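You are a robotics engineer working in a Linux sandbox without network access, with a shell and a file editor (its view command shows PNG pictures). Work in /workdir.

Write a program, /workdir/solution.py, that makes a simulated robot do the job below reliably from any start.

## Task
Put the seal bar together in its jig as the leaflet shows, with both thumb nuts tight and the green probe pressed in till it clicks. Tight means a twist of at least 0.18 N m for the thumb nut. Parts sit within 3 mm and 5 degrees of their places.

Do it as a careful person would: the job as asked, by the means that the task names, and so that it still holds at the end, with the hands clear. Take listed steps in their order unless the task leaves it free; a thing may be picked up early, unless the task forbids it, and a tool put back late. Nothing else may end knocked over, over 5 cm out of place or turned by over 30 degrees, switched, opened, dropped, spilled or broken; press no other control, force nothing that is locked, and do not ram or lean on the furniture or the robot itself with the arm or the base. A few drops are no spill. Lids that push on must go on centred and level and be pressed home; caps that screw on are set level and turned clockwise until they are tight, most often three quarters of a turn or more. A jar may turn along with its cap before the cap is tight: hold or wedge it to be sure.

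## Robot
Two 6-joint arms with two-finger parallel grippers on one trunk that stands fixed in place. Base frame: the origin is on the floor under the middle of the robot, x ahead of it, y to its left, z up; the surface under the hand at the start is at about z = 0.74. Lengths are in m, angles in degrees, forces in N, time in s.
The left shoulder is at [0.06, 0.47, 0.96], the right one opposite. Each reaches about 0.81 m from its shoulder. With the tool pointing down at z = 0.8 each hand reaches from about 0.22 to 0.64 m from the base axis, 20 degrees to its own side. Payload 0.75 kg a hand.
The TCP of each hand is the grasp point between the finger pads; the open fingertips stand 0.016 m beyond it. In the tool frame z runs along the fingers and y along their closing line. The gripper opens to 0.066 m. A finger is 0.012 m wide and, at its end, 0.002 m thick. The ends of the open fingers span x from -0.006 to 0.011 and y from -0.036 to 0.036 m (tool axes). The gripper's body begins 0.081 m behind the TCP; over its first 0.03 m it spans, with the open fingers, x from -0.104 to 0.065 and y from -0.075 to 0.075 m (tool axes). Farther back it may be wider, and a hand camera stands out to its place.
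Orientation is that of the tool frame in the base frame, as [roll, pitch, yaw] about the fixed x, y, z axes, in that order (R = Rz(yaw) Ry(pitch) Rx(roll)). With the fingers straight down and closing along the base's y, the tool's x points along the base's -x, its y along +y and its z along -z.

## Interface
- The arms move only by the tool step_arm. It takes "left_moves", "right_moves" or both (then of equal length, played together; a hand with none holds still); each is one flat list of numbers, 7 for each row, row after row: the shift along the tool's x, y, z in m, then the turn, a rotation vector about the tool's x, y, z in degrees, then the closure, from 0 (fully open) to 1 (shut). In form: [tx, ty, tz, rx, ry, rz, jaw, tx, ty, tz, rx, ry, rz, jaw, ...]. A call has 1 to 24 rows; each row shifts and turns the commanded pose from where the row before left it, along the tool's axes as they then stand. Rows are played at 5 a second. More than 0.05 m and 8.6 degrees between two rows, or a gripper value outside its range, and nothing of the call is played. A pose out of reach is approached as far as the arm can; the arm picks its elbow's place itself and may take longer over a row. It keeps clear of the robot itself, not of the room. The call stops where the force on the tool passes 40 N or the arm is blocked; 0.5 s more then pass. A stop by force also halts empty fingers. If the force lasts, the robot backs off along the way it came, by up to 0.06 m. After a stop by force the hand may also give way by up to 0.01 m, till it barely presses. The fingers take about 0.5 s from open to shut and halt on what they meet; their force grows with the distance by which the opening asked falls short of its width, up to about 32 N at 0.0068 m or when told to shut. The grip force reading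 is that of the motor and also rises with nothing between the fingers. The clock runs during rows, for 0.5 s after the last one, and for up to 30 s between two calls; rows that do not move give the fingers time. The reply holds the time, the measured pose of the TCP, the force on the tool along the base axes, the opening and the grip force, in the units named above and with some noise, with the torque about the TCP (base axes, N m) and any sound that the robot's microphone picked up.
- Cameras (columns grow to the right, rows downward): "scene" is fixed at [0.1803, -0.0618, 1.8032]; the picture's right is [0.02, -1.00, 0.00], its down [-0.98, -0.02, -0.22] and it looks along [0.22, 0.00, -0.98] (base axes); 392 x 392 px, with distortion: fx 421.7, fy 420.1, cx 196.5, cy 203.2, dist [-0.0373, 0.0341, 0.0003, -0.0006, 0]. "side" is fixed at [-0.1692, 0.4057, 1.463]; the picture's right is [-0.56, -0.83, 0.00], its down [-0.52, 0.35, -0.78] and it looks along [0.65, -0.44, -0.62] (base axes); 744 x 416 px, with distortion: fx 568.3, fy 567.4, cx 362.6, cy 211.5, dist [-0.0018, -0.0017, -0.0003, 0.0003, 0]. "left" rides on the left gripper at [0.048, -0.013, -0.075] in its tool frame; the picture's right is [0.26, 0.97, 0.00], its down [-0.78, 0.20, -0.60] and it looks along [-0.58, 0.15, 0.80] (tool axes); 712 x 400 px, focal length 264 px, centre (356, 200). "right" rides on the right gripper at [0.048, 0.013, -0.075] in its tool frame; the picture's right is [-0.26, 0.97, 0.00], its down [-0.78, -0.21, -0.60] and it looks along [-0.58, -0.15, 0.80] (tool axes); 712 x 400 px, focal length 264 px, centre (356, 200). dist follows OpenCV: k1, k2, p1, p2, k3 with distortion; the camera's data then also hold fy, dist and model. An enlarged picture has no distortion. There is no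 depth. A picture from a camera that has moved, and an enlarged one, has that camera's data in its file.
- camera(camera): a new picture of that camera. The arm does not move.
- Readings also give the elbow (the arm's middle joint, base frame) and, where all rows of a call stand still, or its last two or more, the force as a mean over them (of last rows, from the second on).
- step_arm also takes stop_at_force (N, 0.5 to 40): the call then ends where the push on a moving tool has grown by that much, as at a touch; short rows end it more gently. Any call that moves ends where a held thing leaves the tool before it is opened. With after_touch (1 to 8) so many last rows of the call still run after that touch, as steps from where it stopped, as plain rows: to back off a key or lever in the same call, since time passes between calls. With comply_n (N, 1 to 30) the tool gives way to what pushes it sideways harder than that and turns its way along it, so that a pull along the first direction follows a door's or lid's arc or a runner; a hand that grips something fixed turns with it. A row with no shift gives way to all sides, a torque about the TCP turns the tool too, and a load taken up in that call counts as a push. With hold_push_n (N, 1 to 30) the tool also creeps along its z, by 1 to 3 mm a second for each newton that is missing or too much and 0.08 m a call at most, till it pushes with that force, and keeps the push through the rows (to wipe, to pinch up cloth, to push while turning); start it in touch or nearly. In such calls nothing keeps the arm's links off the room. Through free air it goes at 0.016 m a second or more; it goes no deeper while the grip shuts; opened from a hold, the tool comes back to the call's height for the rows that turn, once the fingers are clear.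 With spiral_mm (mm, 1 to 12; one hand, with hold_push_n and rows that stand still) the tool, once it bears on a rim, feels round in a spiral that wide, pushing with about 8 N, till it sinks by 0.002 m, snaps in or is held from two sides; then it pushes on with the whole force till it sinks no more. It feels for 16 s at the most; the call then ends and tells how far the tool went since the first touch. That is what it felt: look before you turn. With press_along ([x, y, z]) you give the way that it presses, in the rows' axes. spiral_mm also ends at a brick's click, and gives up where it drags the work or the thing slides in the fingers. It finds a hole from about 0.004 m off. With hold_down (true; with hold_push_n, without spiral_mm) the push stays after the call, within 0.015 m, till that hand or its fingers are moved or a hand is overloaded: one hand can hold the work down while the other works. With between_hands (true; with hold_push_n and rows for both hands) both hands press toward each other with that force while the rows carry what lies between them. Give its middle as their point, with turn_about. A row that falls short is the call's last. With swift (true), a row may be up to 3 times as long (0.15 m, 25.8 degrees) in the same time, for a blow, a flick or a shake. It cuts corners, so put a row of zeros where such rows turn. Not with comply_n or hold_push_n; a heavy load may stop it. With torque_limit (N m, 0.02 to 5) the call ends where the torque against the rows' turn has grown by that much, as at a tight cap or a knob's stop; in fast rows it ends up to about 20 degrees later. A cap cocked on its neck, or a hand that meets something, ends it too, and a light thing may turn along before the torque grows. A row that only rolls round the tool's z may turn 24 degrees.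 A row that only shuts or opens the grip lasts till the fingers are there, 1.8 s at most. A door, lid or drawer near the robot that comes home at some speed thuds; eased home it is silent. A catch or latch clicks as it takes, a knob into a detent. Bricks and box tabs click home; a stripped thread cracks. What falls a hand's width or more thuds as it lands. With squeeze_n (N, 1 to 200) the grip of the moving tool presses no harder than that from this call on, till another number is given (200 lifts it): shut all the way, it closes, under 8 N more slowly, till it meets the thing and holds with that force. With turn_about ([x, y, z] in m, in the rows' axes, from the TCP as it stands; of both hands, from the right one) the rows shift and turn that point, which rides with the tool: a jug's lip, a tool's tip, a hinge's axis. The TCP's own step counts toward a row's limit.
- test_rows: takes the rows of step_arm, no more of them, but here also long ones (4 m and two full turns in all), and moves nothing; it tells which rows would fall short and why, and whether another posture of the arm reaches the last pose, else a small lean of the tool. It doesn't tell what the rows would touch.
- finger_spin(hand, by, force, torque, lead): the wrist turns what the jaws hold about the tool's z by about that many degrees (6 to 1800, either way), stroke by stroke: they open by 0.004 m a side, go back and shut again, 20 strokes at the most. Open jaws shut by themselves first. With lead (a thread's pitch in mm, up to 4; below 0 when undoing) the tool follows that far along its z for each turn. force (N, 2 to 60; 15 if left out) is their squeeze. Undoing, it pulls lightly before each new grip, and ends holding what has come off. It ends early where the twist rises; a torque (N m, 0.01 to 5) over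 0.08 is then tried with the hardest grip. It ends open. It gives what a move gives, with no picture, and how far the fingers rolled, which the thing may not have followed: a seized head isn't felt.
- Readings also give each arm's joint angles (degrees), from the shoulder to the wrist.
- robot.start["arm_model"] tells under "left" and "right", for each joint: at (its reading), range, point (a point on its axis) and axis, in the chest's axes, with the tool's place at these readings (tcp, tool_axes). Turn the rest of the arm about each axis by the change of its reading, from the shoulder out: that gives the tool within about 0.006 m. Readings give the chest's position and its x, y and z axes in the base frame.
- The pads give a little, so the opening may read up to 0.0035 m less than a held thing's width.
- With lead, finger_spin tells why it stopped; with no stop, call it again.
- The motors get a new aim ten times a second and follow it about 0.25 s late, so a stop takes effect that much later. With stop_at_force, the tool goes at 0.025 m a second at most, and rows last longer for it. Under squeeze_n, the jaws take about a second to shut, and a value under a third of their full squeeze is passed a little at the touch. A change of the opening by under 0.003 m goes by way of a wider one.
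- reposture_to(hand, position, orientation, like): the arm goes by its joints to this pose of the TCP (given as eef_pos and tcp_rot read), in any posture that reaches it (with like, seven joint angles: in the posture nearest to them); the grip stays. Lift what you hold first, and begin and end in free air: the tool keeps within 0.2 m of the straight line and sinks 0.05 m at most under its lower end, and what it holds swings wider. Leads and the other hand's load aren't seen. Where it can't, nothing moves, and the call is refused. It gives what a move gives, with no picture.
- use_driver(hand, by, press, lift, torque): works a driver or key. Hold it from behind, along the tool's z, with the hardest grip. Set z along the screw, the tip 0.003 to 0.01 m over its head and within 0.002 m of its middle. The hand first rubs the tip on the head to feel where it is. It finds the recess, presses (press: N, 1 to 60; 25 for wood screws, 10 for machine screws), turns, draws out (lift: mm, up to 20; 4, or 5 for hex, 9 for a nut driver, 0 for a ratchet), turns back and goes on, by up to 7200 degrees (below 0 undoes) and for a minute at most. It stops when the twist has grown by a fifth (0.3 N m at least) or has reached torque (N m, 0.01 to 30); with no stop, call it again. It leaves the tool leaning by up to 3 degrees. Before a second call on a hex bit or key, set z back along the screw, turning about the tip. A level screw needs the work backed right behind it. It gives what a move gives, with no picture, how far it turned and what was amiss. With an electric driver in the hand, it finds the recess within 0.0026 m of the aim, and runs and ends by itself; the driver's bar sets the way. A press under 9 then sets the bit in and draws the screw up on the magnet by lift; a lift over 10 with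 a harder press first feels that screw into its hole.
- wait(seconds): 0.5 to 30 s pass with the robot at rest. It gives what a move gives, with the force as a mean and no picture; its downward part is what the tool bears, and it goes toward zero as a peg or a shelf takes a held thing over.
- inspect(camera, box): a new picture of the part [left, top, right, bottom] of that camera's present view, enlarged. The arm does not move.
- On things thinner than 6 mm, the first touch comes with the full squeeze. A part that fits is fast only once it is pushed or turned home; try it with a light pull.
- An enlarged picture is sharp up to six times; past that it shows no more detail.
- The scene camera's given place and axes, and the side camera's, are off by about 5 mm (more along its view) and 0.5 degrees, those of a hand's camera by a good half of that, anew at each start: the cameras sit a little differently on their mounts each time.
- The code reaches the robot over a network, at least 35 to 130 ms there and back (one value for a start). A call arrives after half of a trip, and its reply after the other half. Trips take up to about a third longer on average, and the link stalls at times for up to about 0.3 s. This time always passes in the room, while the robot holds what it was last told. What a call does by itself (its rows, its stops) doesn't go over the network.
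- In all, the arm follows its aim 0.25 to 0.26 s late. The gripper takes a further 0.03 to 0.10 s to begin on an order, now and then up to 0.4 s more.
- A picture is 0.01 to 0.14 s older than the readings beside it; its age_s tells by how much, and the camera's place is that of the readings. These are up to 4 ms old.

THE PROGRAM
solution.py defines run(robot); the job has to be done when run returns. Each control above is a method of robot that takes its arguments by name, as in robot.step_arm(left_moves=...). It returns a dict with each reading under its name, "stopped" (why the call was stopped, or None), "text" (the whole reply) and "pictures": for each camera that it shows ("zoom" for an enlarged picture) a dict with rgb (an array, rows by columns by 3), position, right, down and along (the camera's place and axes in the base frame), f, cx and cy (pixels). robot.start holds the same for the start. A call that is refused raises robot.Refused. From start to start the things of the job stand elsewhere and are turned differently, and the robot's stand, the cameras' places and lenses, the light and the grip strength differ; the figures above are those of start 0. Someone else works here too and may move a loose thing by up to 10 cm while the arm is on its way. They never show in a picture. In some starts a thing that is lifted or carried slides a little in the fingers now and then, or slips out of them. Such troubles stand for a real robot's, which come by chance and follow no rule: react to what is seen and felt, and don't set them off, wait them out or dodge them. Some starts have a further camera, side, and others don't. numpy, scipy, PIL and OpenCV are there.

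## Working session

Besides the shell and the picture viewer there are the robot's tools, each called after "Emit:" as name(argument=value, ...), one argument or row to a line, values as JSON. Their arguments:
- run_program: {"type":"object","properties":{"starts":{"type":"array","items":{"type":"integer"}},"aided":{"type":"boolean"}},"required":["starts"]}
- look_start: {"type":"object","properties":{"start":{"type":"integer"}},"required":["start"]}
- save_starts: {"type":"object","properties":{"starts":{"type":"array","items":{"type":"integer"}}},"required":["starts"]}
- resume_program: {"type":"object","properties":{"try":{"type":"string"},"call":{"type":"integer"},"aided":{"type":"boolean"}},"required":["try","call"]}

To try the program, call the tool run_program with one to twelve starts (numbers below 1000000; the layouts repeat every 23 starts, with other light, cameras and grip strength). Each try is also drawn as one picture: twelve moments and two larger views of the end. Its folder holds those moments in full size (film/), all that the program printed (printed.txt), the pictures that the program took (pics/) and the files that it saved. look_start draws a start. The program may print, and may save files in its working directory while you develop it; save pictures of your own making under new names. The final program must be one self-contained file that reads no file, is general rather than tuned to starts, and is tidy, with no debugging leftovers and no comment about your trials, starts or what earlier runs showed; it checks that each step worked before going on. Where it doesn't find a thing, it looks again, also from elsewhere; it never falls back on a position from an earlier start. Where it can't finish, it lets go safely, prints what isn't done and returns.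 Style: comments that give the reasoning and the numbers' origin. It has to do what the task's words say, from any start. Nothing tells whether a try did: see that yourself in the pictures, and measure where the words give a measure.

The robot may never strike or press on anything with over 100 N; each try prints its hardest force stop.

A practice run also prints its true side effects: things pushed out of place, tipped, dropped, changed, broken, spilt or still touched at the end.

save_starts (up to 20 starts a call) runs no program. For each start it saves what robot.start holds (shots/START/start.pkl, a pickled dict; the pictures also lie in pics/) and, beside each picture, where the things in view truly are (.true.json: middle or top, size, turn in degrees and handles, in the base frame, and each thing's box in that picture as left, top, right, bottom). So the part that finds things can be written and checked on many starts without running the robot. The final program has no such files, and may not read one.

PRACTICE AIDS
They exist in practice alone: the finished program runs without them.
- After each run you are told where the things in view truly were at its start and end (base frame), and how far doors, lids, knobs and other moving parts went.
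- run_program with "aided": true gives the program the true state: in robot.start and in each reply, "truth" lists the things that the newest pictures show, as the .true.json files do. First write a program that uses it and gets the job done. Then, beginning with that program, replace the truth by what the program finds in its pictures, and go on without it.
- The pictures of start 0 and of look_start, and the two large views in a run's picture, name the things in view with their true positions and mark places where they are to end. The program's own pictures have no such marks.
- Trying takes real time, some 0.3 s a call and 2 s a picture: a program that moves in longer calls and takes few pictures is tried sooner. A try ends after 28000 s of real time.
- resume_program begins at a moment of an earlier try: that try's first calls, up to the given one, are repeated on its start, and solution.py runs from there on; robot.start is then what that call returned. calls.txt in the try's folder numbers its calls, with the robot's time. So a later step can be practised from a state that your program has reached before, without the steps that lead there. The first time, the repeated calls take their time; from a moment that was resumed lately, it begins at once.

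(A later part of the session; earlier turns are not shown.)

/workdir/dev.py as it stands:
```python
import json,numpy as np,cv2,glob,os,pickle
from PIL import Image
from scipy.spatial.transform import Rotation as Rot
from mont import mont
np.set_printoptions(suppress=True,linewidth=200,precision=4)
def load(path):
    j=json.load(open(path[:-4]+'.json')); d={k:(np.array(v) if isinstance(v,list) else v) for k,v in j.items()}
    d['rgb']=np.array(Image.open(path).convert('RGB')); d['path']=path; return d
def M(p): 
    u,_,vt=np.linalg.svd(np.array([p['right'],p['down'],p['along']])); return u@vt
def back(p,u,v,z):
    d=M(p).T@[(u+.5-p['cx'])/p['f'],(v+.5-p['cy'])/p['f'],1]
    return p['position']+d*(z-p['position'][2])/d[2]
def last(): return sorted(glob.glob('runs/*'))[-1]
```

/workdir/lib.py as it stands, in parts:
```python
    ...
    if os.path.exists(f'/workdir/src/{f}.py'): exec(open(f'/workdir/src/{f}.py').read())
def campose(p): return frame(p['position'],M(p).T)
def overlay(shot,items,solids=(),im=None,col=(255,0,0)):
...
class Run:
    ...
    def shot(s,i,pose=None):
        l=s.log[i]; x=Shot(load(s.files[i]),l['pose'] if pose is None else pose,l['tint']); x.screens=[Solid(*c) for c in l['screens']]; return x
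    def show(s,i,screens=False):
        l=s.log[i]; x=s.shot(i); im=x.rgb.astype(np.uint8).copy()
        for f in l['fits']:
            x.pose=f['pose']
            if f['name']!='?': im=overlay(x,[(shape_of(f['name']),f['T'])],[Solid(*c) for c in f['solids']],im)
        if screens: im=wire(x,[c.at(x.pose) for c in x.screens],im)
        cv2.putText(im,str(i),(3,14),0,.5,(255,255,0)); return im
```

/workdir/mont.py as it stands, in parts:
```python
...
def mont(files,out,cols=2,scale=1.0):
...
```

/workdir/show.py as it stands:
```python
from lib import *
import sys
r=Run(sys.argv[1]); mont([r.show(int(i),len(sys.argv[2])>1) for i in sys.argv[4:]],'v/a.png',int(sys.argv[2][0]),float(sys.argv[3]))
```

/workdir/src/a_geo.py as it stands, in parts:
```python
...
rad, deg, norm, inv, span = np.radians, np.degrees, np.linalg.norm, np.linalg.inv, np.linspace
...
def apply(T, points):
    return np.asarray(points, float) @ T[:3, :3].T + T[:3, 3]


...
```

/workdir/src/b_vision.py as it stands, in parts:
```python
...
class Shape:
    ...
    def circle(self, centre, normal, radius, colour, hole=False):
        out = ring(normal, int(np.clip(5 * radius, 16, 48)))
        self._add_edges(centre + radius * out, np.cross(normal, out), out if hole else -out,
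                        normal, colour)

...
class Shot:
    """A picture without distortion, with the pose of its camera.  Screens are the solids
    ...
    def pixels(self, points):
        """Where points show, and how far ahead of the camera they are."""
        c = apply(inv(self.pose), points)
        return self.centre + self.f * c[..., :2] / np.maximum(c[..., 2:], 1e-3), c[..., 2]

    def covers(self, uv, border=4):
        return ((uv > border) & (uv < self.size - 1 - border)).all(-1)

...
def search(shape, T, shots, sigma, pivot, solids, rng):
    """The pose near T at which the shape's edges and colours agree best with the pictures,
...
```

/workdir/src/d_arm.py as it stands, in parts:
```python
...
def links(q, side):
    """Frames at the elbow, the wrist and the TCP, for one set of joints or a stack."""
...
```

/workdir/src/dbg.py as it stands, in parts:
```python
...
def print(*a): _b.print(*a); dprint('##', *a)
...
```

View /workdir/runs/013_start16/film.png

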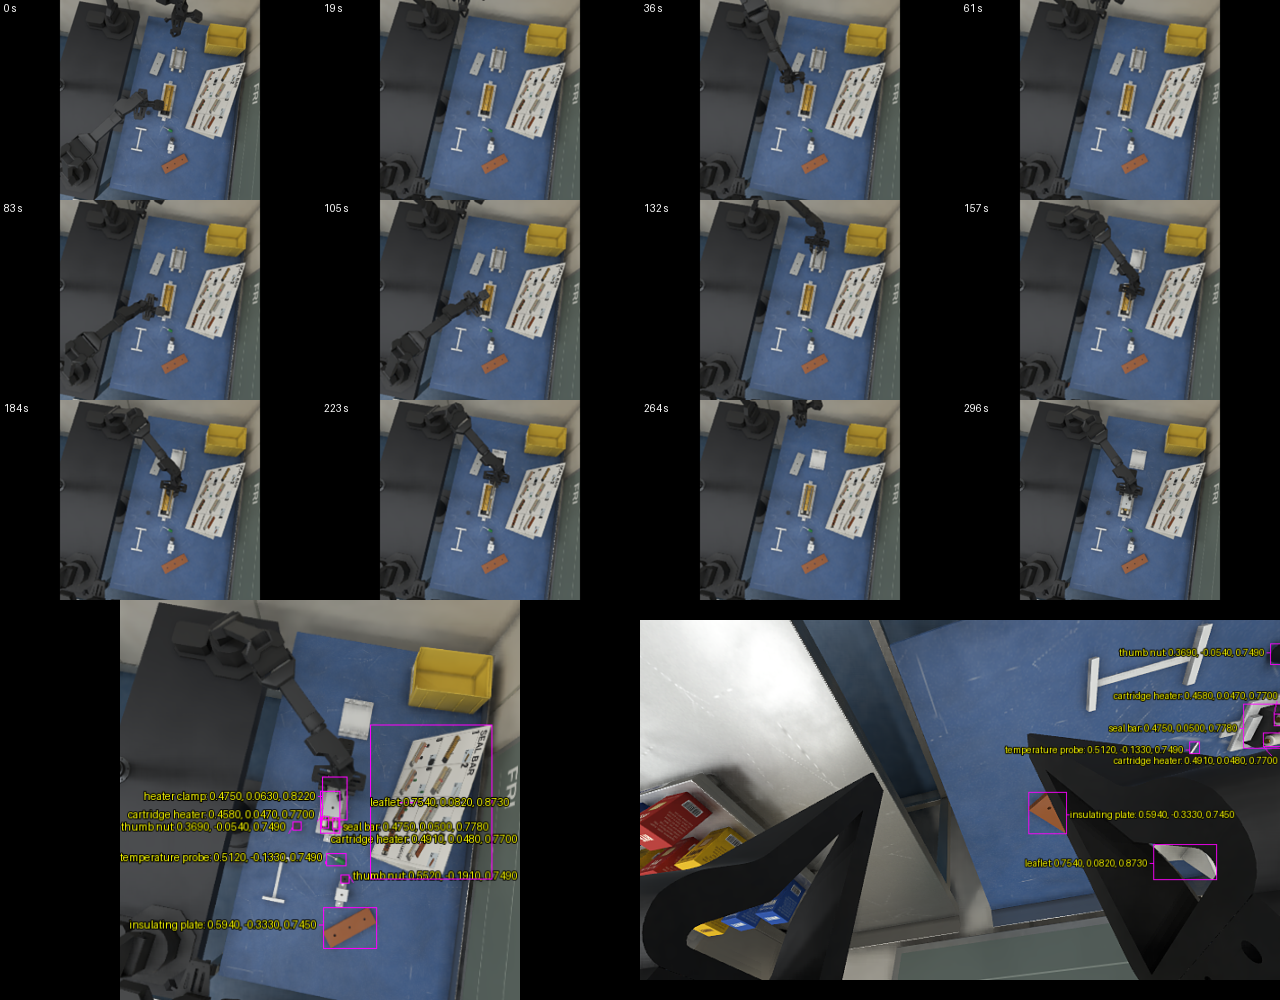

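```bash
cd /workdir && cat > h8.py <<'EOF'
from lib import *
import sys
r=Run(sys.argv[1]); a,b=int(sys.argv[2]),int(sys.argv[3])
np.set_printoptions(formatter={'float':lambda x:'%5.2f'%x},linewidth=220)
for i,c in list(enumerate(r.calls))[a:b]:
    print(i,c['name'][0],c['n'],'dq',deg(c['q']-c['q0'])[:5],'lag',deg(c['aim']-c['q'])[:5],'lo',deg(c['edges'][0])[:3],'hi',deg(c['edges'][1])[:3], (c['pose'][:3,3]*1e3).round(1))
EOF
python3 h8.py 013_start16 27 72; python3 show.py 013_start16 3 .75 44 45 48 50 81 82
```

```text
27 l 2 dq [-0.08  0.02  0.03  0.71  0.15] lag [-0.24 -0.49  0.55 -0.09 -0.33] lo [-0.16 -0.40 -0.36] hi [ 0.51  0.54  0.27] [476.90 354.10 773.60]
28 l 1 dq [ 0.00 -0.00 -0.00  0.00  0.06] lag [ 0.14  0.04  0.07  0.02 -0.09] lo [-0.20 -0.44 -0.27] hi [ 0.49  0.52  0.41] [476.80 354.00 773.60]
29 l 5 dq [-0.02 -0.03 -0.04  0.07  0.37] lag [ 0.16  0.06  0.11 -0.06 -0.46] lo [-0.20 -0.44 -0.27] hi [ 0.49  0.52  0.41] [475.80 353.70 774.00]
30 l 7 dq [-0.01 -2.83 -0.15  1.53  3.09] lag [ 0.15 -0.98 -0.31  0.20  0.13] lo [-0.20 -0.44 -0.27] hi [ 0.49  0.52  0.41] [474.20 353.70 795.00]
31 l 33 dq [-30.78 22.44 -45.40  9.18  9.98] lag [-0.27 -0.26  0.21 -0.77 -0.63] lo [-0.19 -0.87 -0.30] hi [ 0.49  0.26  0.39] [497.80 65.10 801.40]
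32 l 2 dq [-0.13  0.12 -0.32 -0.00 -0.48] lag [-0.32 -1.38  0.73 -1.09 -0.42] lo [-0.26 -1.12  0.10] hi [ 0.45 -0.15  0.64] [499.50 62.40 802.40]
33 l 2 dq [ 0.02 -0.07  0.26 -0.31 -0.05] lag [-0.37 -1.43  0.88 -1.04 -0.24] lo [-0.29 -1.25  0.25] hi [ 0.44 -0.23  0.78] [498.40 62.50 801.90]
34 l 2 dq [-0.11 -0.02  0.26 -0.30  0.21] lag [-0.30 -1.51  0.66 -0.85 -0.37] lo [-0.33 -1.34  0.28] hi [ 0.41 -0.29  0.83] [495.50 62.10 800.70]
35 l 2 dq [-0.00  0.01 -0.10  0.39 -0.17] lag [ 0.09 -1.61  0.16 -0.94 -0.34] lo [-0.31 -1.43  0.23] hi [ 0.42 -0.34  0.75] [496.90 62.40 800.90]
36 l 2 dq [ 0.01 -0.02  0.00 -0.30  0.18] lag [ 0.09 -1.68  0.13 -0.99 -0.37] lo [-0.30 -1.52  0.20] hi [ 0.44 -0.39  0.73] [496.10 62.00 801.30]
37 l 2 dq [-0.01 -0.01 -0.12 -0.02  0.00] lag [ 0.12 -1.76  0.22 -0.87 -0.49] lo [-0.29 -1.60  0.16] hi [ 0.45 -0.44  0.71] [496.50 61.40 802.10]
38 l 2 dq [ 0.03  0.59  0.06 -0.14 -0.66] lag [ 0.10 -0.50  0.93 -1.05 -0.74] lo [-0.27 -1.68  0.19] hi [ 0.46 -0.49  0.72] [497.00 61.50 796.10]
39 l 2 dq [-0.01  0.15 -0.06 -0.01 -0.11] lag [ 0.11 -0.49  1.12 -1.13 -0.94] lo [-0.27 -1.68  0.25] hi [ 0.46 -0.49  0.83] [497.20 61.30 795.00]
40 l 2 dq [ 0.00 -0.01  0.02 -0.02 -0.31] lag [ 0.10 -0.37  1.12 -1.14 -0.75] lo [-0.27 -1.68  0.25] hi [ 0.46 -0.49  0.83] [498.00 60.90 795.20]
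41 l 2 dq [ 0.01  0.03  0.00 -0.02  0.02] lag [ 0.10 -0.42  1.11 -1.12 -0.74] lo [-0.27 -1.68  0.25] hi [ 0.46 -0.49  0.83] [497.90 61.00 794.90]
42 l 2 dq [-0.01  0.01  0.01  0.04  0.01] lag [ 0.10 -0.40  1.10 -1.16 -0.78] lo [-0.27 -1.68  0.25] hi [ 0.46 -0.49  0.83] [497.80 61.10 794.70]
43 l 2 dq [ 0.00  0.02  0.04  0.00 -0.07] lag [ 0.10 -0.40  1.06 -1.17 -0.74] lo [-0.27 -1.68  0.25] hi [ 0.46 -0.49  0.83] [497.80 61.20 794.30]
44 l 2 dq [ 0.01  0.01  0.01 -0.03  0.02] lag [ 0.09 -0.37  1.06 -1.15 -0.80] lo [-0.27 -1.68  0.25] hi [ 0.46 -0.49  0.83] [497.70 61.30 794.10]
45 l 2 dq [-0.00  0.00  0.04  0.02 -0.08] lag [ 0.09 -0.35  1.02 -1.17 -0.74] lo [-0.27 -1.68  0.25] hi [ 0.46 -0.49  0.83] [497.80 61.30 793.90]
46 l 2 dq [ 0.02  0.02  0.02 -0.03 -0.08] lag [ 0.08 -0.35  1.01 -1.14 -0.68] lo [-0.27 -1.68  0.25] hi [ 0.46 -0.49  0.83] [498.00 61.30 793.70]
47 l 2 dq [-0.00  0.02 -0.01  0.01  0.02] lag [ 0.08 -0.36  1.01 -1.16 -0.72] lo [-0.27 -1.68  0.25] hi [ 0.46 -0.49  0.83] [498.00 61.40 793.50]
48 l 2 dq [ 0.00  0.01  0.05 -0.05 -0.06] lag [ 0.07 -0.35  0.97 -1.11 -0.68] lo [-0.27 -1.68  0.25] hi [ 0.46 -0.49  0.83] [497.90 61.40 793.20]
49 l 2 dq [-0.00  0.03  0.02 -0.00 -0.07] lag [ 0.07 -0.35  0.96 -1.12 -0.64] lo [-0.27 -1.68  0.25] hi [ 0.46 -0.49  0.83] [497.90 61.30 792.80]
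50 l 2 dq [-0.00  0.01  0.02 -0.05 -0.01] lag [ 0.08 -0.32  0.94 -1.08 -0.67] lo [-0.27 -1.68  0.25] hi [ 0.46 -0.49  0.83] [497.80 61.30 792.60]
51 l 2 dq [ 0.01 -0.02  0.24  0.02 -0.24] lag [ 0.07 -0.29  0.70 -1.11 -0.45] lo [-0.27 -1.68  0.25] hi [ 0.46 -0.49  0.83] [497.60 61.80 791.60]
52 l 2 dq [ 0.01  0.03 -0.01  0.00 -0.02] lag [ 0.06 -0.21  0.15 -1.13 -0.46] lo [-0.27 -1.68  0.25] hi [ 0.46 -0.49  0.83] [497.70 61.80 791.40]
53 l 2 dq [ 0.00  0.01 -0.04 -0.02  0.15] lag [ 0.06 -0.20  0.20 -1.12 -0.63] lo [-0.27 -1.68  0.25] hi [ 0.46 -0.49  0.83] [497.40 61.90 791.40]
54 l 2 dq [ 0.01  0.03 -0.05 -0.01  0.03] lag [ 0.05 -0.23  0.25 -1.11 -0.74] lo [-0.27 -1.68  0.25] hi [ 0.46 -0.49  0.83] [497.50 61.90 791.40]
55 l 5 dq [ 0.03  0.34 -0.03 -0.09 -0.71] lag [ 0.03 -0.23  0.60 -1.11 -0.39] lo [-0.27 -1.68  0.25] hi [ 0.46 -0.49  0.83] [499.00 61.30 788.60]
56 l 3 dq [-0.01  0.12  0.01 -0.00  0.03] lag [ 0.04 -0.29  0.60 -1.12 -0.33] lo [-0.27 -1.68  0.25] hi [ 0.46 -0.49  0.83] [498.50 61.50 787.30]
57 l 2 dq [ 0.00 -0.00  0.01 -0.06 -0.01] lag [-0.33 -0.29  0.88 -1.06 -0.32] lo [-0.27 -1.68  0.25] hi [ 0.46 -0.49  0.83] [498.40 61.40 787.30]
58 l 1 dq [ 0.00  0.02 -0.02 -0.02 -0.19] lag [ 0.09 -1.11  0.56 -0.89 -0.32] lo [-0.27 -1.68  0.25] hi [ 0.46 -0.49  0.83] [499.00 61.00 787.30]
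59 l 3 dq [ 0.01 -0.02 -0.38 -0.03  0.18] lag [ 0.08 -1.09  0.94 -0.86 -0.51] lo [-0.27 -1.68  0.25] hi [ 0.46 -0.49  0.83] [500.10 60.10 789.50]
60 l 7 dq [-0.01 -1.34 -0.90  0.45  2.42] lag [ 0.11 -2.22  0.75 -0.76 -0.71] lo [-0.27 -1.68  0.25] hi [ 0.46 -0.49  0.83] [500.00 59.60 806.60]
61 l 5 dq [ 1.10 -4.64  1.67  0.01  2.55] lag [ 0.23 -2.23  1.65 -0.43 -0.73] lo [-0.27 -1.95  0.50] hi [ 0.47 -0.65  0.98] [502.50 70.40 843.70]
62 l 24 dq [35.12 -78.91 64.67 17.63 24.98] lag [-0.17  0.22 -0.10  0.54  0.44] lo [-0.38 -2.18  0.83] hi [ 0.28 -0.79  1.52] [264.70 468.20 1029.90]
63 l 19 dq [-9.39 65.17 -37.66 -8.08 -25.96] lag [-0.38  0.08  0.32 -0.11 -0.84] lo [-0.59 -0.40 -0.09] hi [-0.08  0.50  0.36] [527.80 351.40 825.60]
64 l 5 dq [-0.05  3.30  0.98 -0.39 -5.21] lag [-0.29  0.32  0.81 -0.03 -0.63] lo [-0.43 -0.67  0.17] hi [ 0.02  0.23  0.63] [531.00 350.90 794.10]
65 l 2 dq [-0.36  0.08  0.23  0.30 -0.22] lag [-0.21  0.31  0.73 -0.00 -0.45] lo [-0.48 -0.63  0.26] hi [-0.03  0.30  0.78] [529.40 349.10 792.30]
66 l 2 dq [-0.03 -0.00  0.02 -0.40  0.27] lag [ 0.35 -0.15  0.19  0.07 -0.42] lo [-0.34 -0.63  0.25] hi [ 0.05  0.30  0.75] [528.20 348.00 792.30]
67 l 2 dq [ 0.07 -0.01 -0.02  0.42 -0.52] lag [ 0.43 -0.14  0.17 -0.08 -0.14] lo [-0.25 -0.62  0.22] hi [ 0.20  0.31  0.74] [530.40 349.40 792.30]
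68 l 2 dq [ 0.05 -0.00 -0.00 -0.09  0.40] lag [ 0.50 -0.14  0.15 -0.25 -0.23] lo [-0.18 -0.62  0.19] hi [ 0.32  0.31  0.72] [529.10 349.70 792.40]
69 l 5 dq [ 0.31  2.39  0.09 -0.53 -2.14] lag [ 0.29  0.25  0.55 -0.13 -0.69] lo [-0.13 -0.61  0.17] hi [ 0.41  0.32  0.71] [529.20 351.60 772.40]
70 l 1 dq [ 0.02  0.04 -0.02 -0.00  0.31] lag [ 0.12 -0.19  0.46 -0.09 -0.60] lo [-0.13 -0.61  0.17] hi [ 0.41  0.32  0.71] [528.10 351.90 772.10]
71 l 5 dq [ 0.06  0.00 -0.06 -0.25 -0.10] lag [ 0.06 -0.19  0.52  0.16 -0.50] lo [-0.13 -0.61  0.17] hi [ 0.41  0.32  0.71] [528.90 351.60 772.40]
```

View /workdir/v/a.png

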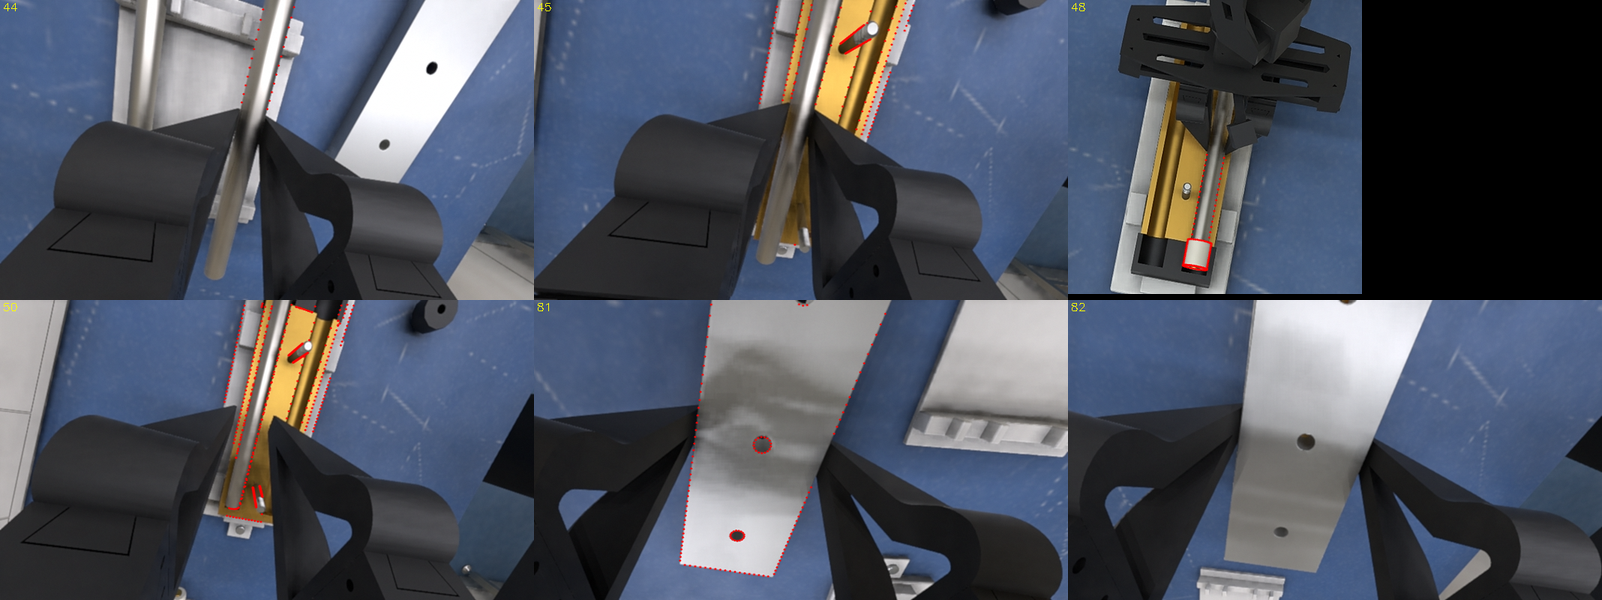

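```bash
cd /workdir && cat > h9.py <<'EOF'
from lib import *
import sys
def feats(q,side):
    def zs(q):
        e,w,t=links(q,side); return np.array([e[2,3],w[2,3],apply(t,[0,0,-.11])[2],apply(t,[0,0,0])[2]-apply(t,[.1,0,0])[2],t[2,3]])
    return np.array([(zs(q+d)-zs(q))/1e-5 for d in 1e-5*np.eye(6)])
rows=[]
names=sorted(os.path.basename(d) for d in glob.glob('runs/0*') if os.path.exists(d+'/log.pkl') and int(d[5:8])>=8)
for n,d in enumerate(names):
    try: r=pickle.load(open('runs/'+d+'/log.pkl','rb'))[1]
    except Exception as e: continue
    for c in r:
        side=1 if c['name']=='right' else -1
        gap=float(re.search(c['name']+r'_finger_gap: (\S+)',c['text'])[1]) if (re:=__import__('re')) else 0
        force=float(re.search(c['name']+r'_finger_force: (\S+)',c['text'])[1])
        if force>8 or c['stopped']: continue
        rows.append((n,side,c['q']-c['q0'],c['aim']-c['q'],feats(c['q'],side),c['q']))
print(len(rows),names)
for j in range(6):
    R=[r for r in rows if .15<abs(deg(r[2][j]))<8]
    s=np.array([np.sign(r[2][j]) for r in R]); y=deg(np.array([r[3][j] for r in R])); F=np.array([r[4][j] for r in R])
    tau=F@[.6,.6,.9,0,0]
    for nm,A in(('const',np.c_[np.ones(len(s)),s]),('tau',np.c_[np.ones(len(s)),s,tau,s*abs(tau)]),('all',np.c_[np.ones(len(s)),s,F[:,:4],s*abs(tau)])):
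        w=np.linalg.lstsq(A,y,rcond=None)[0]; e=y-A@w
        for it in range(3): k=abs(e)<2.5*e.std(); w=np.linalg.lstsq(A[k],y[k],rcond=None)[0]; e=y-A@w
        print(j,nm,len(y),w.round(2),'mad',(1.48*np.median(abs(e))).round(3),'tau',tau.min().round(2),tau.max().round(2))
EOF
python3 h9.py
```

```text
Traceback (most recent call last):
  File "/workdir/h9.py", line 14, in <module>
    gap=float(re.search(c['name']+r'_finger_gap: (\S+)',c['text'])[1]) if (re:=__import__('re')) else 0
                                                        ~^^^^^^^^
KeyError: 'text'
```

```bash
cd /workdir && sed -i '/gap=float/d; s/force=float.*/force=float(re.search(c["name"]+r"_finger_force: (\\S+)",c["text"])[1]) if "text" in c else 0/; s/^import sys/import sys,re/; s/or c\[.stopped.\]/or c.get("stopped")/' h9.py && python3 h9.py
```

```text
993 ['008_start0', '008_start1', '008_start16', '009_start1', '009_start16', '010_start1', '011_start0', '011_start1', '011_start2', '011_start3', '011_start4', '011_start5', '011_start6', '011_start7', '011_start8', '011_start9', '012_start10', '012_start11', '012_start12', '012_start13', '012_start14', '012_start15', '012_start16', '012_start17', '012_start18', '012_start19', '013_start11', '013_start16', '013_start6']
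0 const 172 [-0.01  0.21] mad 0.164 tau -0.0 0.0
0 tau 172 [-2.0000e-02  2.2000e-01 -2.0374e+09 -1.9535e+09] mad 0.164 tau -0.0 0.0
0 all 172 [-2.0000e-02  2.2000e-01  1.6878e+09 -3.7687e+09 -1.0513e+09 -4.9119e+09 -1.8797e+09] mad 0.169 tau -0.0 0.0
1 const 315 [-0.58  0.77] mad 0.313 tau -1.08 -0.25
1 tau 315 [ 1.39 -0.31  2.13  1.14] mad 0.237 tau -1.08 -0.25
1 all 315 [ 1.63 -0.18 -2.    7.71 -2.17 -0.54  0.98] mad 0.245 tau -1.08 -0.25
2 const 358 [0.2  0.29] mad 0.36 tau -0.48 -0.18
2 tau 358 [ 0.49 -0.01  0.69  0.72] mad 0.364 tau -0.48 -0.18
2 all 358 [ 0.52  0.02 -0.   -1.38  2.03  2.06  0.64] mad 0.34 tau -0.48 -0.18
3 const 505 [-0.17 -0.12] mad 0.57 tau -0.05 0.04
3 tau 505 [-0.14 -0.31 -5.66 11.68] mad 0.549 tau -0.05 0.04
3 all 505 [-9.0000e-02 -3.0000e-01 -2.6025e+02  5.7487e+09 -3.9200e+00 -1.6600e+00  1.1490e+01] mad 0.514 tau -0.05 0.04
4 const 569 [-0.3  -0.01] mad 0.295 tau -0.04 0.05
4 tau 569 [-0.15 -0.06  6.18  2.52] mad 0.29 tau -0.04 0.05
4 all 569 [-0.18 -0.05  0.    0.    5.9  -1.22  2.16] mad 0.283 tau -0.04 0.05
5 const 388 [0.06 0.11] mad 0.389 tau -0.0 0.0
5 tau 388 [ 6.0000e-02  1.1000e-01 -2.9189e+08  3.1563e+09] mad 0.382 tau -0.0 0.0
5 all 388 [ 6.0000e-02  1.1000e-01 -0.0000e+00  0.0000e+00 -3.1105e+08  1.3000e-01  3.3653e+09] mad 0.38 tau -0.0 0.0
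```

```bash
cd /workdir && for s in 16 6 11; do sed -n '/CHECKPOINT todo7/,$p' runs/013_start$s/dbg.txt | grep -E "HEATER.*left|seated|down|MOVE|raised" | cut -c1-190 | head -24; echo; done | head -64; python3 - <<'EOF'
from lib import *
r=Run('013_start16')
def crop(i,c,z=3,w=60):
    im=r.show(i); x=r.shot(i); u=x.pixels(np.array(c))[0].astype(int); im=im[max(0,u[1]-w):u[1]+w,max(0,u[0]-w):u[0]+w]; return cv2.resize(im,None,fx=z,fy=z,interpolation=cv2.INTER_CUBIC)
bar=r.log[4]['fits'][0]['T']; c=apply(bar,[.008,-.097,.035])
mont([crop(i,c,3,65) for i in (46,48,51,70)],'v/a.png',4,1)
EOF
```

```text
   fit HEATER [('left', 43)] 69 0.87 moved [1.1 1.2 0.7] [0.1 0.  0.2] sd [0.1 0.8 0.9 0.6 0.7 0.1]
MOVE heater left 32 direct [-10.  33. 106. -24.  42. -74.] [0.     0.0046 0.0127 1.    ]
   fit HEATER [('left', 44)] 22 0.96 moved [-0.4  0.7  0.2] [-0.6 -1.2 -0.1] sd [1.9 0.4 1.5 1.3 2.4 0.7]
   place mark [14.0771] raised 4.523564018942938
   fit HEATER [('left', 45), ('scene', 46)] 104 0.79 moved [-0.1  0.4 -0.1] [-0.5  0.   0.2] sd [0.1 0.3 0.8 1.1 2.  0.1]
   fit HEATER [('left', 47), ('scene', 48)] 122 0.71 moved [ 0.4 -0.   1.2] [ 0. -0.  0.] sd [0.1 0.2 0.8 0.7 2.  0.1]
   down [ 2.1 -0.3  3.8 -0.2 -0.4  0.4] [-4.9, 3.2, 1.0]
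   down [ 1.6 -0.1  2.5 -0.1 -0.2  0.3] [-4.9, 4.8, 2.0]
   down [ 1.5 -0.2  2.5 -0.2 -0.3  0.1] [-4.6, 3.7, 4.3]
   fit HEATER [('left', 49)] 22 1.0 moved [ 0.6  0.4 -0.8] [-0.3  1.4 -0.2] sd [1.9 0.3 1.5 1.3 2.4 0.6]
   fit HEATER [('left', 50), ('scene', 51)] 159 0.69 moved [ 0.4 -1.1  2.4] [-1.9  0.   0.1] sd [0.1 0.2 0.6 0.3 2.  0.1]
## heater seated [ 0.4 -1.1  2.4 -1.9  0.   0.1] 0.69
   fit HEATER [('left', 62)] 64 0.86 moved [ 0.4  1.8 -0.1] [ 0.1 -0.   0.2] sd [0.1 1.  0.9 0.6 0.7 0.1]
MOVE heater left 32 direct [-14.  40.  89.  -5.  50. -93.] [0.     0.0018 0.0125 1.    ]
   fit HEATER [('left', 63)] 21 1.0 moved [-0.1  0.9 -0.4] [-0.7 -0.5 -0.1] sd [2.  0.3 1.4 1.4 2.5 0.5]
   place mark [12.9185] raised 5.750680758861204
   fit HEATER [('left', 64), ('scene', 65)] 106 0.67 moved [ 0.  -0.4  0.6] [ 0.  0. -0.] sd [0.2 0.2 0.9 0.7 2.  0.1]
   fit HEATER [('left', 66), ('scene', 67)] 91 0.71 moved [ 0.3  0.3 -0.2] [ 0.4 -0.   0.1] sd [0.2 0.3 0.9 1.1 2.  0.1]
   down [ 0.6  0.4  1.5  0.  -0.  -0. ] [1.0, -0.4, 4.5]
   fit HEATER [('left', 68)] 21 1.0 moved [ 0.5  0.  -1.4] [-0.   1.9 -0.2] sd [2.  0.3 1.4 1.4 2.4 0.5]
   fit HEATER [('left', 69), ('scene', 70)] 74 0.78 moved [-0.9 -0.6 -0.3] [ 0.7 -0.  -0.6] sd [0.1 0.3 1.1 0.7 2.  0.1]
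## heater seated [-0.9 -0.6 -0.3  0.7 -0.  -0.6] 0.78
MOVE clamp left 37 direct [-38.  28. 116.  16.  40.  58.] [0.     0.0012 0.0185 1.    ]
   place mark [18.6596] raised 0.0

   fit HEATER [('left', 43)] 38 0.93 moved [-0.3  0.  -0.7] [0.  0.  0.1] sd [0.1 4.  0.9 0.7 0.7 0.2]
MOVE heater left 32 direct [ -16.   33.  102.   -2.   44. -103.] [-0.      0.0009  0.0123  1.    ]
   fit HEATER [('left', 44)] 21 1.0 moved [-0.   1.  -0.7] [-0.8 -0.4  0.2] sd [2.  0.4 1.2 1.4 2.3 0.6]
   place mark [12.5357] raised 5.996610172569583
   fit HEATER [('left', 45), ('scene', 46)] 98 0.6 moved [-0.   1.   0.4] [-0.1 -0.   0.5] sd [0.1 0.3 0.5 0.7 2.  0.2]
   fit HEATER [('left', 47), ('scene', 48)] 99 0.6 moved [-0.5  0.7  0.6] [2.  0.  0.3] sd [0.1 0.2 0.5 0.6 2.  0.2]
   down [ 0.7 -0.7  4.  -0.2 -0.2 -0. ] [3.5, -3.1, 5.6]
   fit HEATER [('left', 49)] 20 0.91 moved [ 0.3 -0.3  0.4] [0.2 2.2 0.8] sd [2.  0.4 1.3 1.4 2.3 0.5]
   fit HEATER [('left', 50), ('scene', 51)] 122 0.68 moved [-0.4 -1.2  1.2] [-1.4 -0.  -0.2] sd [0.1 0.2 0.3 0.4 2.  0.1]
## heater seated [-0.4 -1.2  1.2 -1.4 -0.  -0.2] 0.68
   fit HEATER [('left', 62)] 53 0.74 moved [0.2 0.  0.3] [ 0.1  0.  -0. ] sd [0.1 1.  0.9 0.6 0.7 0.1]
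MOVE heater left 32 direct [-22.  28. 113.   3.  39.  68.] [ 0.    -0.     0.012  1.   ]
   fit HEATER [('left', 63)] 22 1.0 moved [-0.2  1.3 -0.5] [-1.1 -0.7  0.3] sd [2.  0.4 1.2 1.4 2.3 0.5]
   place mark [13.614] raised 4.74132125866511
   fit HEATER [('left', 64), ('scene', 65)] 70 0.67 moved [-0.3  0.7  0.7] [2.3 0.  0.3] sd [0.2 0.4 1.  0.8 2.  0.2]
   fit HEATER [('left', 66), ('scene', 67)] 85 0.65 moved [0.  0.6 0.4] [1.  0.  0.2] sd [0.1 0.3 0.8 0.7 2.  0.2]
   down [ 1.2 -0.8  3.6 -0.3 -0.3  0.2] [-0.9, 1.3, 4.5]
   fit HEATER [('left', 68)] 21 1.0 moved [-0.4 -0.2  0.4] [ 0.1 -1.8  0.3] sd [2.  0.4 1.2 1.4 2.5 0.5]
   fit HEATER [('left', 69), ('scene', 70)] 86 0.61 moved [-0.3  0.5 -0.5] [-0.  -0.   0.2] sd [0.1 0.5 0.8 1.  2.  0.2]
## heater seated [-0.3  0.5 -0.5 -0.  -0.   0.2] 0.61

   fit HEATER [('left', 43)] 63 0.61 moved [ 1.2 -1.3  0.1] [-0.1 -0.   0. ] sd [0.1 0.9 1.  0.6 0.7 0.1]
MOVE heater left 24 direct [ -3.  53.  71. -50.  64. -71.] [0.     0.0096 0.0115 1.    ]
   fit HEATER [('left', 44)] 27 0.93 moved [0.1 0.1 0.1] [ 0.1  0.5 -0.3] sd [1.8 0.4 1.7 1.1 1.9 1. ]
   place mark [7.3961] raised 6.151969313731409
   fit HEATER [('left', 45), ('scene', 46)] 107 0.66 moved [-0.6  0.5  2.3] [ 1.4 -0.   0.5] sd [0.1 0.2 0.4 0.5 2.  0.2]
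   fit HEATER [('left', 47), ('scene', 48)] 107 0.66 moved [ 0.4 -0.3 -1. ] [ 0.4  0.  -0.1] sd [0.1 0.1 0.5 0.6 2.  0.2]
   down [ 1.4 -0.6  7.7 -0.4 -0.5  0.2] [-6.2, 3.6, 3.0]
   fit HEATER [('left', 49)] 28 1.0 moved [ 0.4 -0.3 -0.2] [0.2 1.2 0.2] sd [1.8 0.3 1.7 1.1 2.  1. ]
   fit HEATER [('left', 50), ('scene', 51)] 170 0.66 moved [-0.3 -1.2  1.4] [-1.3 -0.  -0.1] sd [0.1 0.1 0.4 0.3 2.  0.1]
## heater seated [-0.3 -1.2  1.4 -1.3 -0.  -0.1] 0.66
   fit HEATER [('left', 62)] 39 0.52 moved [ 1.3 -0.9  0.2] [-0.1 -0.  -0.1] sd [0.1 0.9 1.1 0.7 0.7 0.1]
MOVE heater left 28 direct [ -5.  44.  89. -50.  56. -67.] [0.     0.0086 0.0119 1.    ]
   fit HEATER [('left', 63)] 27 0.96 moved [-0.3 -0.   0.4] [ 0.  -0.1 -0.1] sd [1.8 0.4 1.7 1.1 2.  0.9]
   place mark [13.8306] raised 2.6972877067228396
   fit HEATER [('left', 64), ('scene', 65)] 131 0.79 moved [-0.1  0.2  1.2] [ 0.1 -0.   0.4] sd [0.1 0.1 0.4 0.6 2.  0.2]
   fit HEATER [('left', 66), ('scene', 67)] 125 0.76 moved [0.3 0.  0. ] [ 0.1 -0.  -0. ] sd [0.1 0.1 0.3 0.5 2.  0.2]
   down [ 1.2 -0.2  6.  -0.1 -0.4 -0.1] [0.6, -0.9, 1.3]
   down [ 0.9 -0.2  3.9 -0.2 -0.4  0. ] [3.4, -1.1, 0.7]
```

View /workdir/v/a.png

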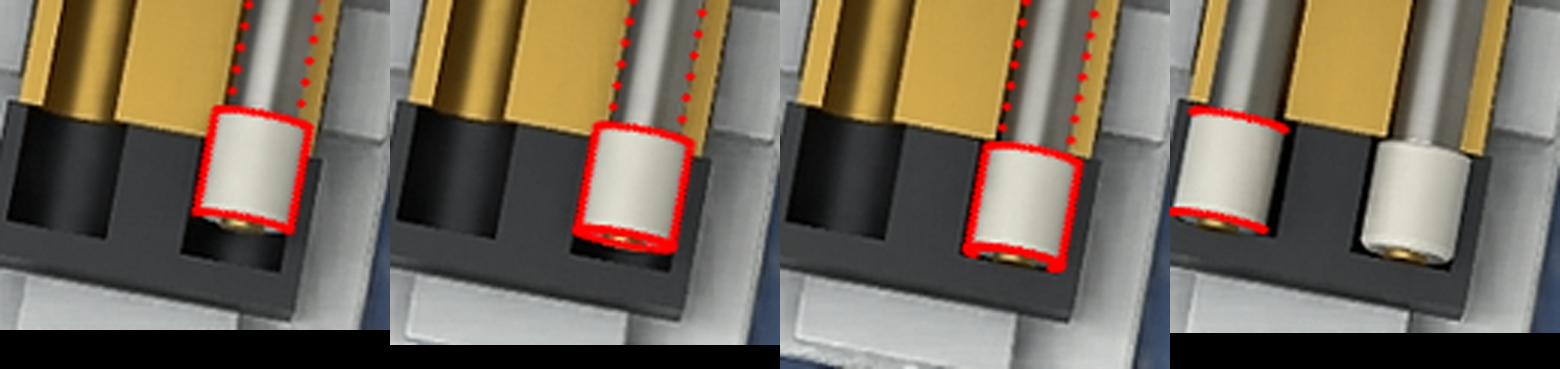

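```bash
cd /workdir && ls shots/6/pics; python3 - <<'EOF'
from lib import *
r=Run('013_start6'); ims=[]
for f in sorted(glob.glob('shots/6/pics/*.png')):
    p=load(f); s=Shot(p,campose(p),np.zeros(3)); print(f,p['position'])
    im=s.rgb.astype(np.uint8).copy()
    for z,col in((.74,(255,0,0)),(.85,(0,255,0))):
        P=np.array([[.2,y,z] for y in span(-.6,.6,100)]); uv,d=s.pixels(P)
        for u in uv[d>.02]: cv2.circle(im,tuple(np.clip(u,-999,9999).astype(int).tolist()),1,col,-1)
    ims.append(im)
mont(ims,'v/a.png',2,1)
EOF
```

```text
000_left.json
000_left.png
000_left.true.json
000_right.json
000_right.png
000_right.true.json
000_scene.json
000_scene.png
000_scene.true.json
000_side.json
000_side.png
000_side.true.json
shots/6/pics/000_left.png [0.2928 0.2316 1.1646]
shots/6/pics/000_right.png [ 0.228  -0.0743  1.1552]
shots/6/pics/000_scene.png [ 0.2152 -0.241   1.7253]
shots/6/pics/000_side.png [-0.0201 -0.8116  2.2338]
```

View /workdir/v/a.png

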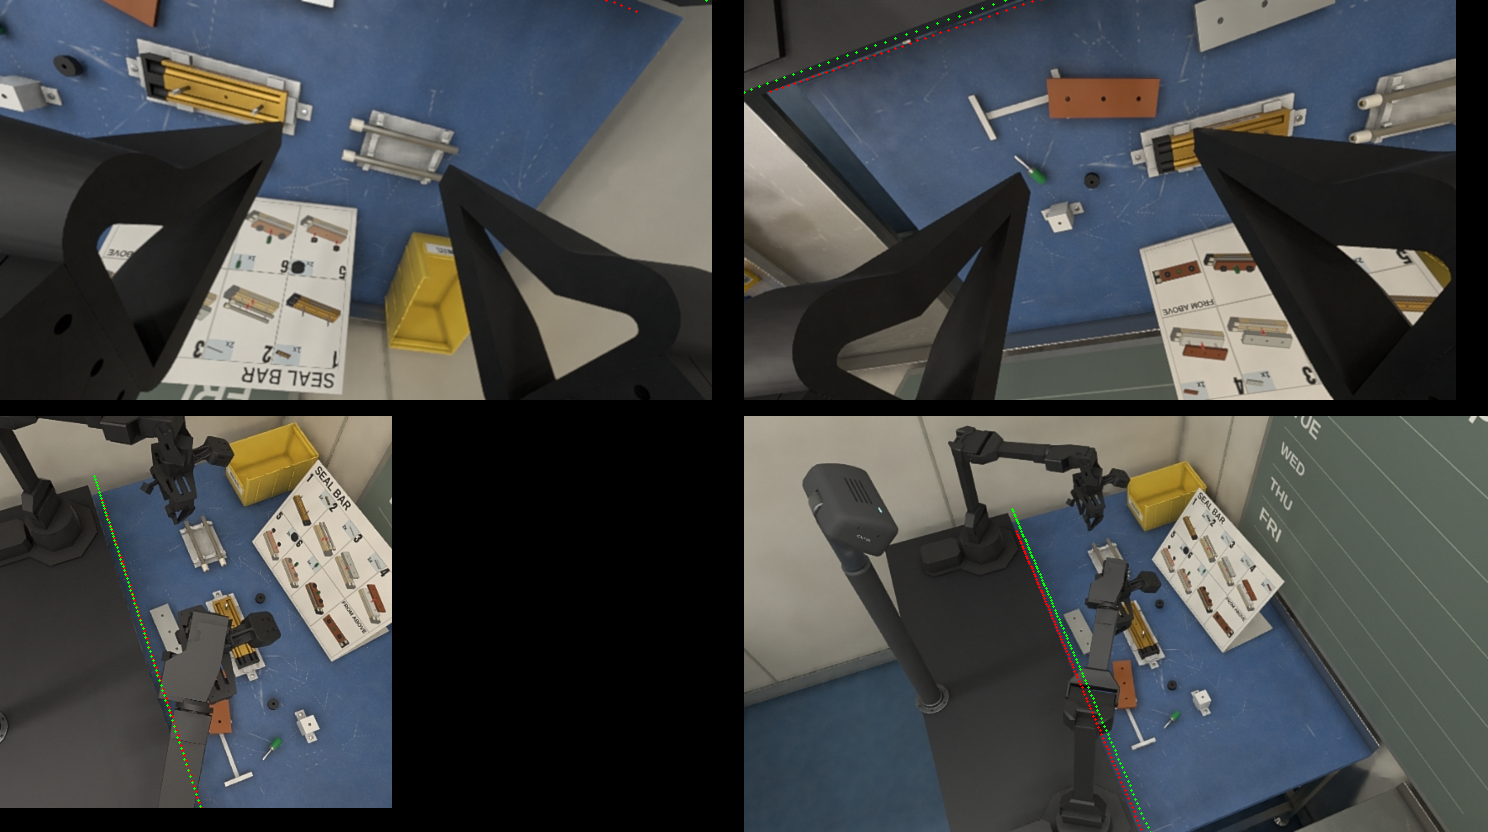

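```bash
cd /workdir && python3 - <<'EOF'
from lib import *
out=[]
for k in range(20):
  for cam in('scene','side'):
    f=f'shots/{k}/pics/000_{cam}.png'
    if not os.path.exists(f): continue
    p=load(f); s=Shot(p,campose(p),np.zeros(3))
    x=np.arange(.12,.24,.001); P=np.dstack([*np.meshgrid(x,span(-.3,.3,60)),np.full((60,len(x)),.833)])
    uv=s.pixels(P)[0].astype(np.float32); b=cv2.remap(s.rgb[...,2]-s.rgb[...,0],uv,None,cv2.INTER_LINEAR); ok=s.covers(uv).all(1)
    if ok.sum()<20: continue
    d=np.median(b[ok,4:]-b[ok,:-4],axis=0); c=np.array(p['position']); e=x[2+d.argmax()]
    out.append(((e-c[0])/(c[2]-.833),e,d.max()))
out=np.array(sorted(out)); print(out.round(3).T)
EOF
```

```text
[[-0.737 -0.592 -0.56  -0.438 -0.412 -0.394 -0.306 -0.3   -0.266 -0.243 -0.214 -0.205 -0.063 -0.059 -0.048 -0.038 -0.001  0.008  0.032  0.032  0.051  0.054  0.059  0.06   0.067  0.074  0.075  0.109
   0.144  0.154  0.236  0.244  0.248  0.249  0.266  0.405  0.447  0.474  0.553  0.63 ]
 [ 0.179  0.172  0.171  0.193  0.186  0.209  0.192  0.179  0.2    0.177  0.185  0.187  0.178  0.161  0.181  0.181  0.179  0.188  0.182  0.209  0.189  0.187  0.231  0.18   0.174  0.183  0.172  0.214
   0.181  0.164  0.175  0.188  0.167  0.236  0.236  0.231  0.177  0.173  0.179  0.178]
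 [ 0.9    1.403  2.797  0.467  0.895  9.769  3.693  1.985  8.759  0.715  4.957  0.855  4.201  0.387  9.142 10.874 15.146 10.774  8.977 18.447  9.062 15.583  0.363 11.09  16.47   9.128 19.577 11.374
  12.539 14.044  0.978  3.882  1.371  0.643  9.306  9.749 12.787 20.593 13.738 12.758]]
```

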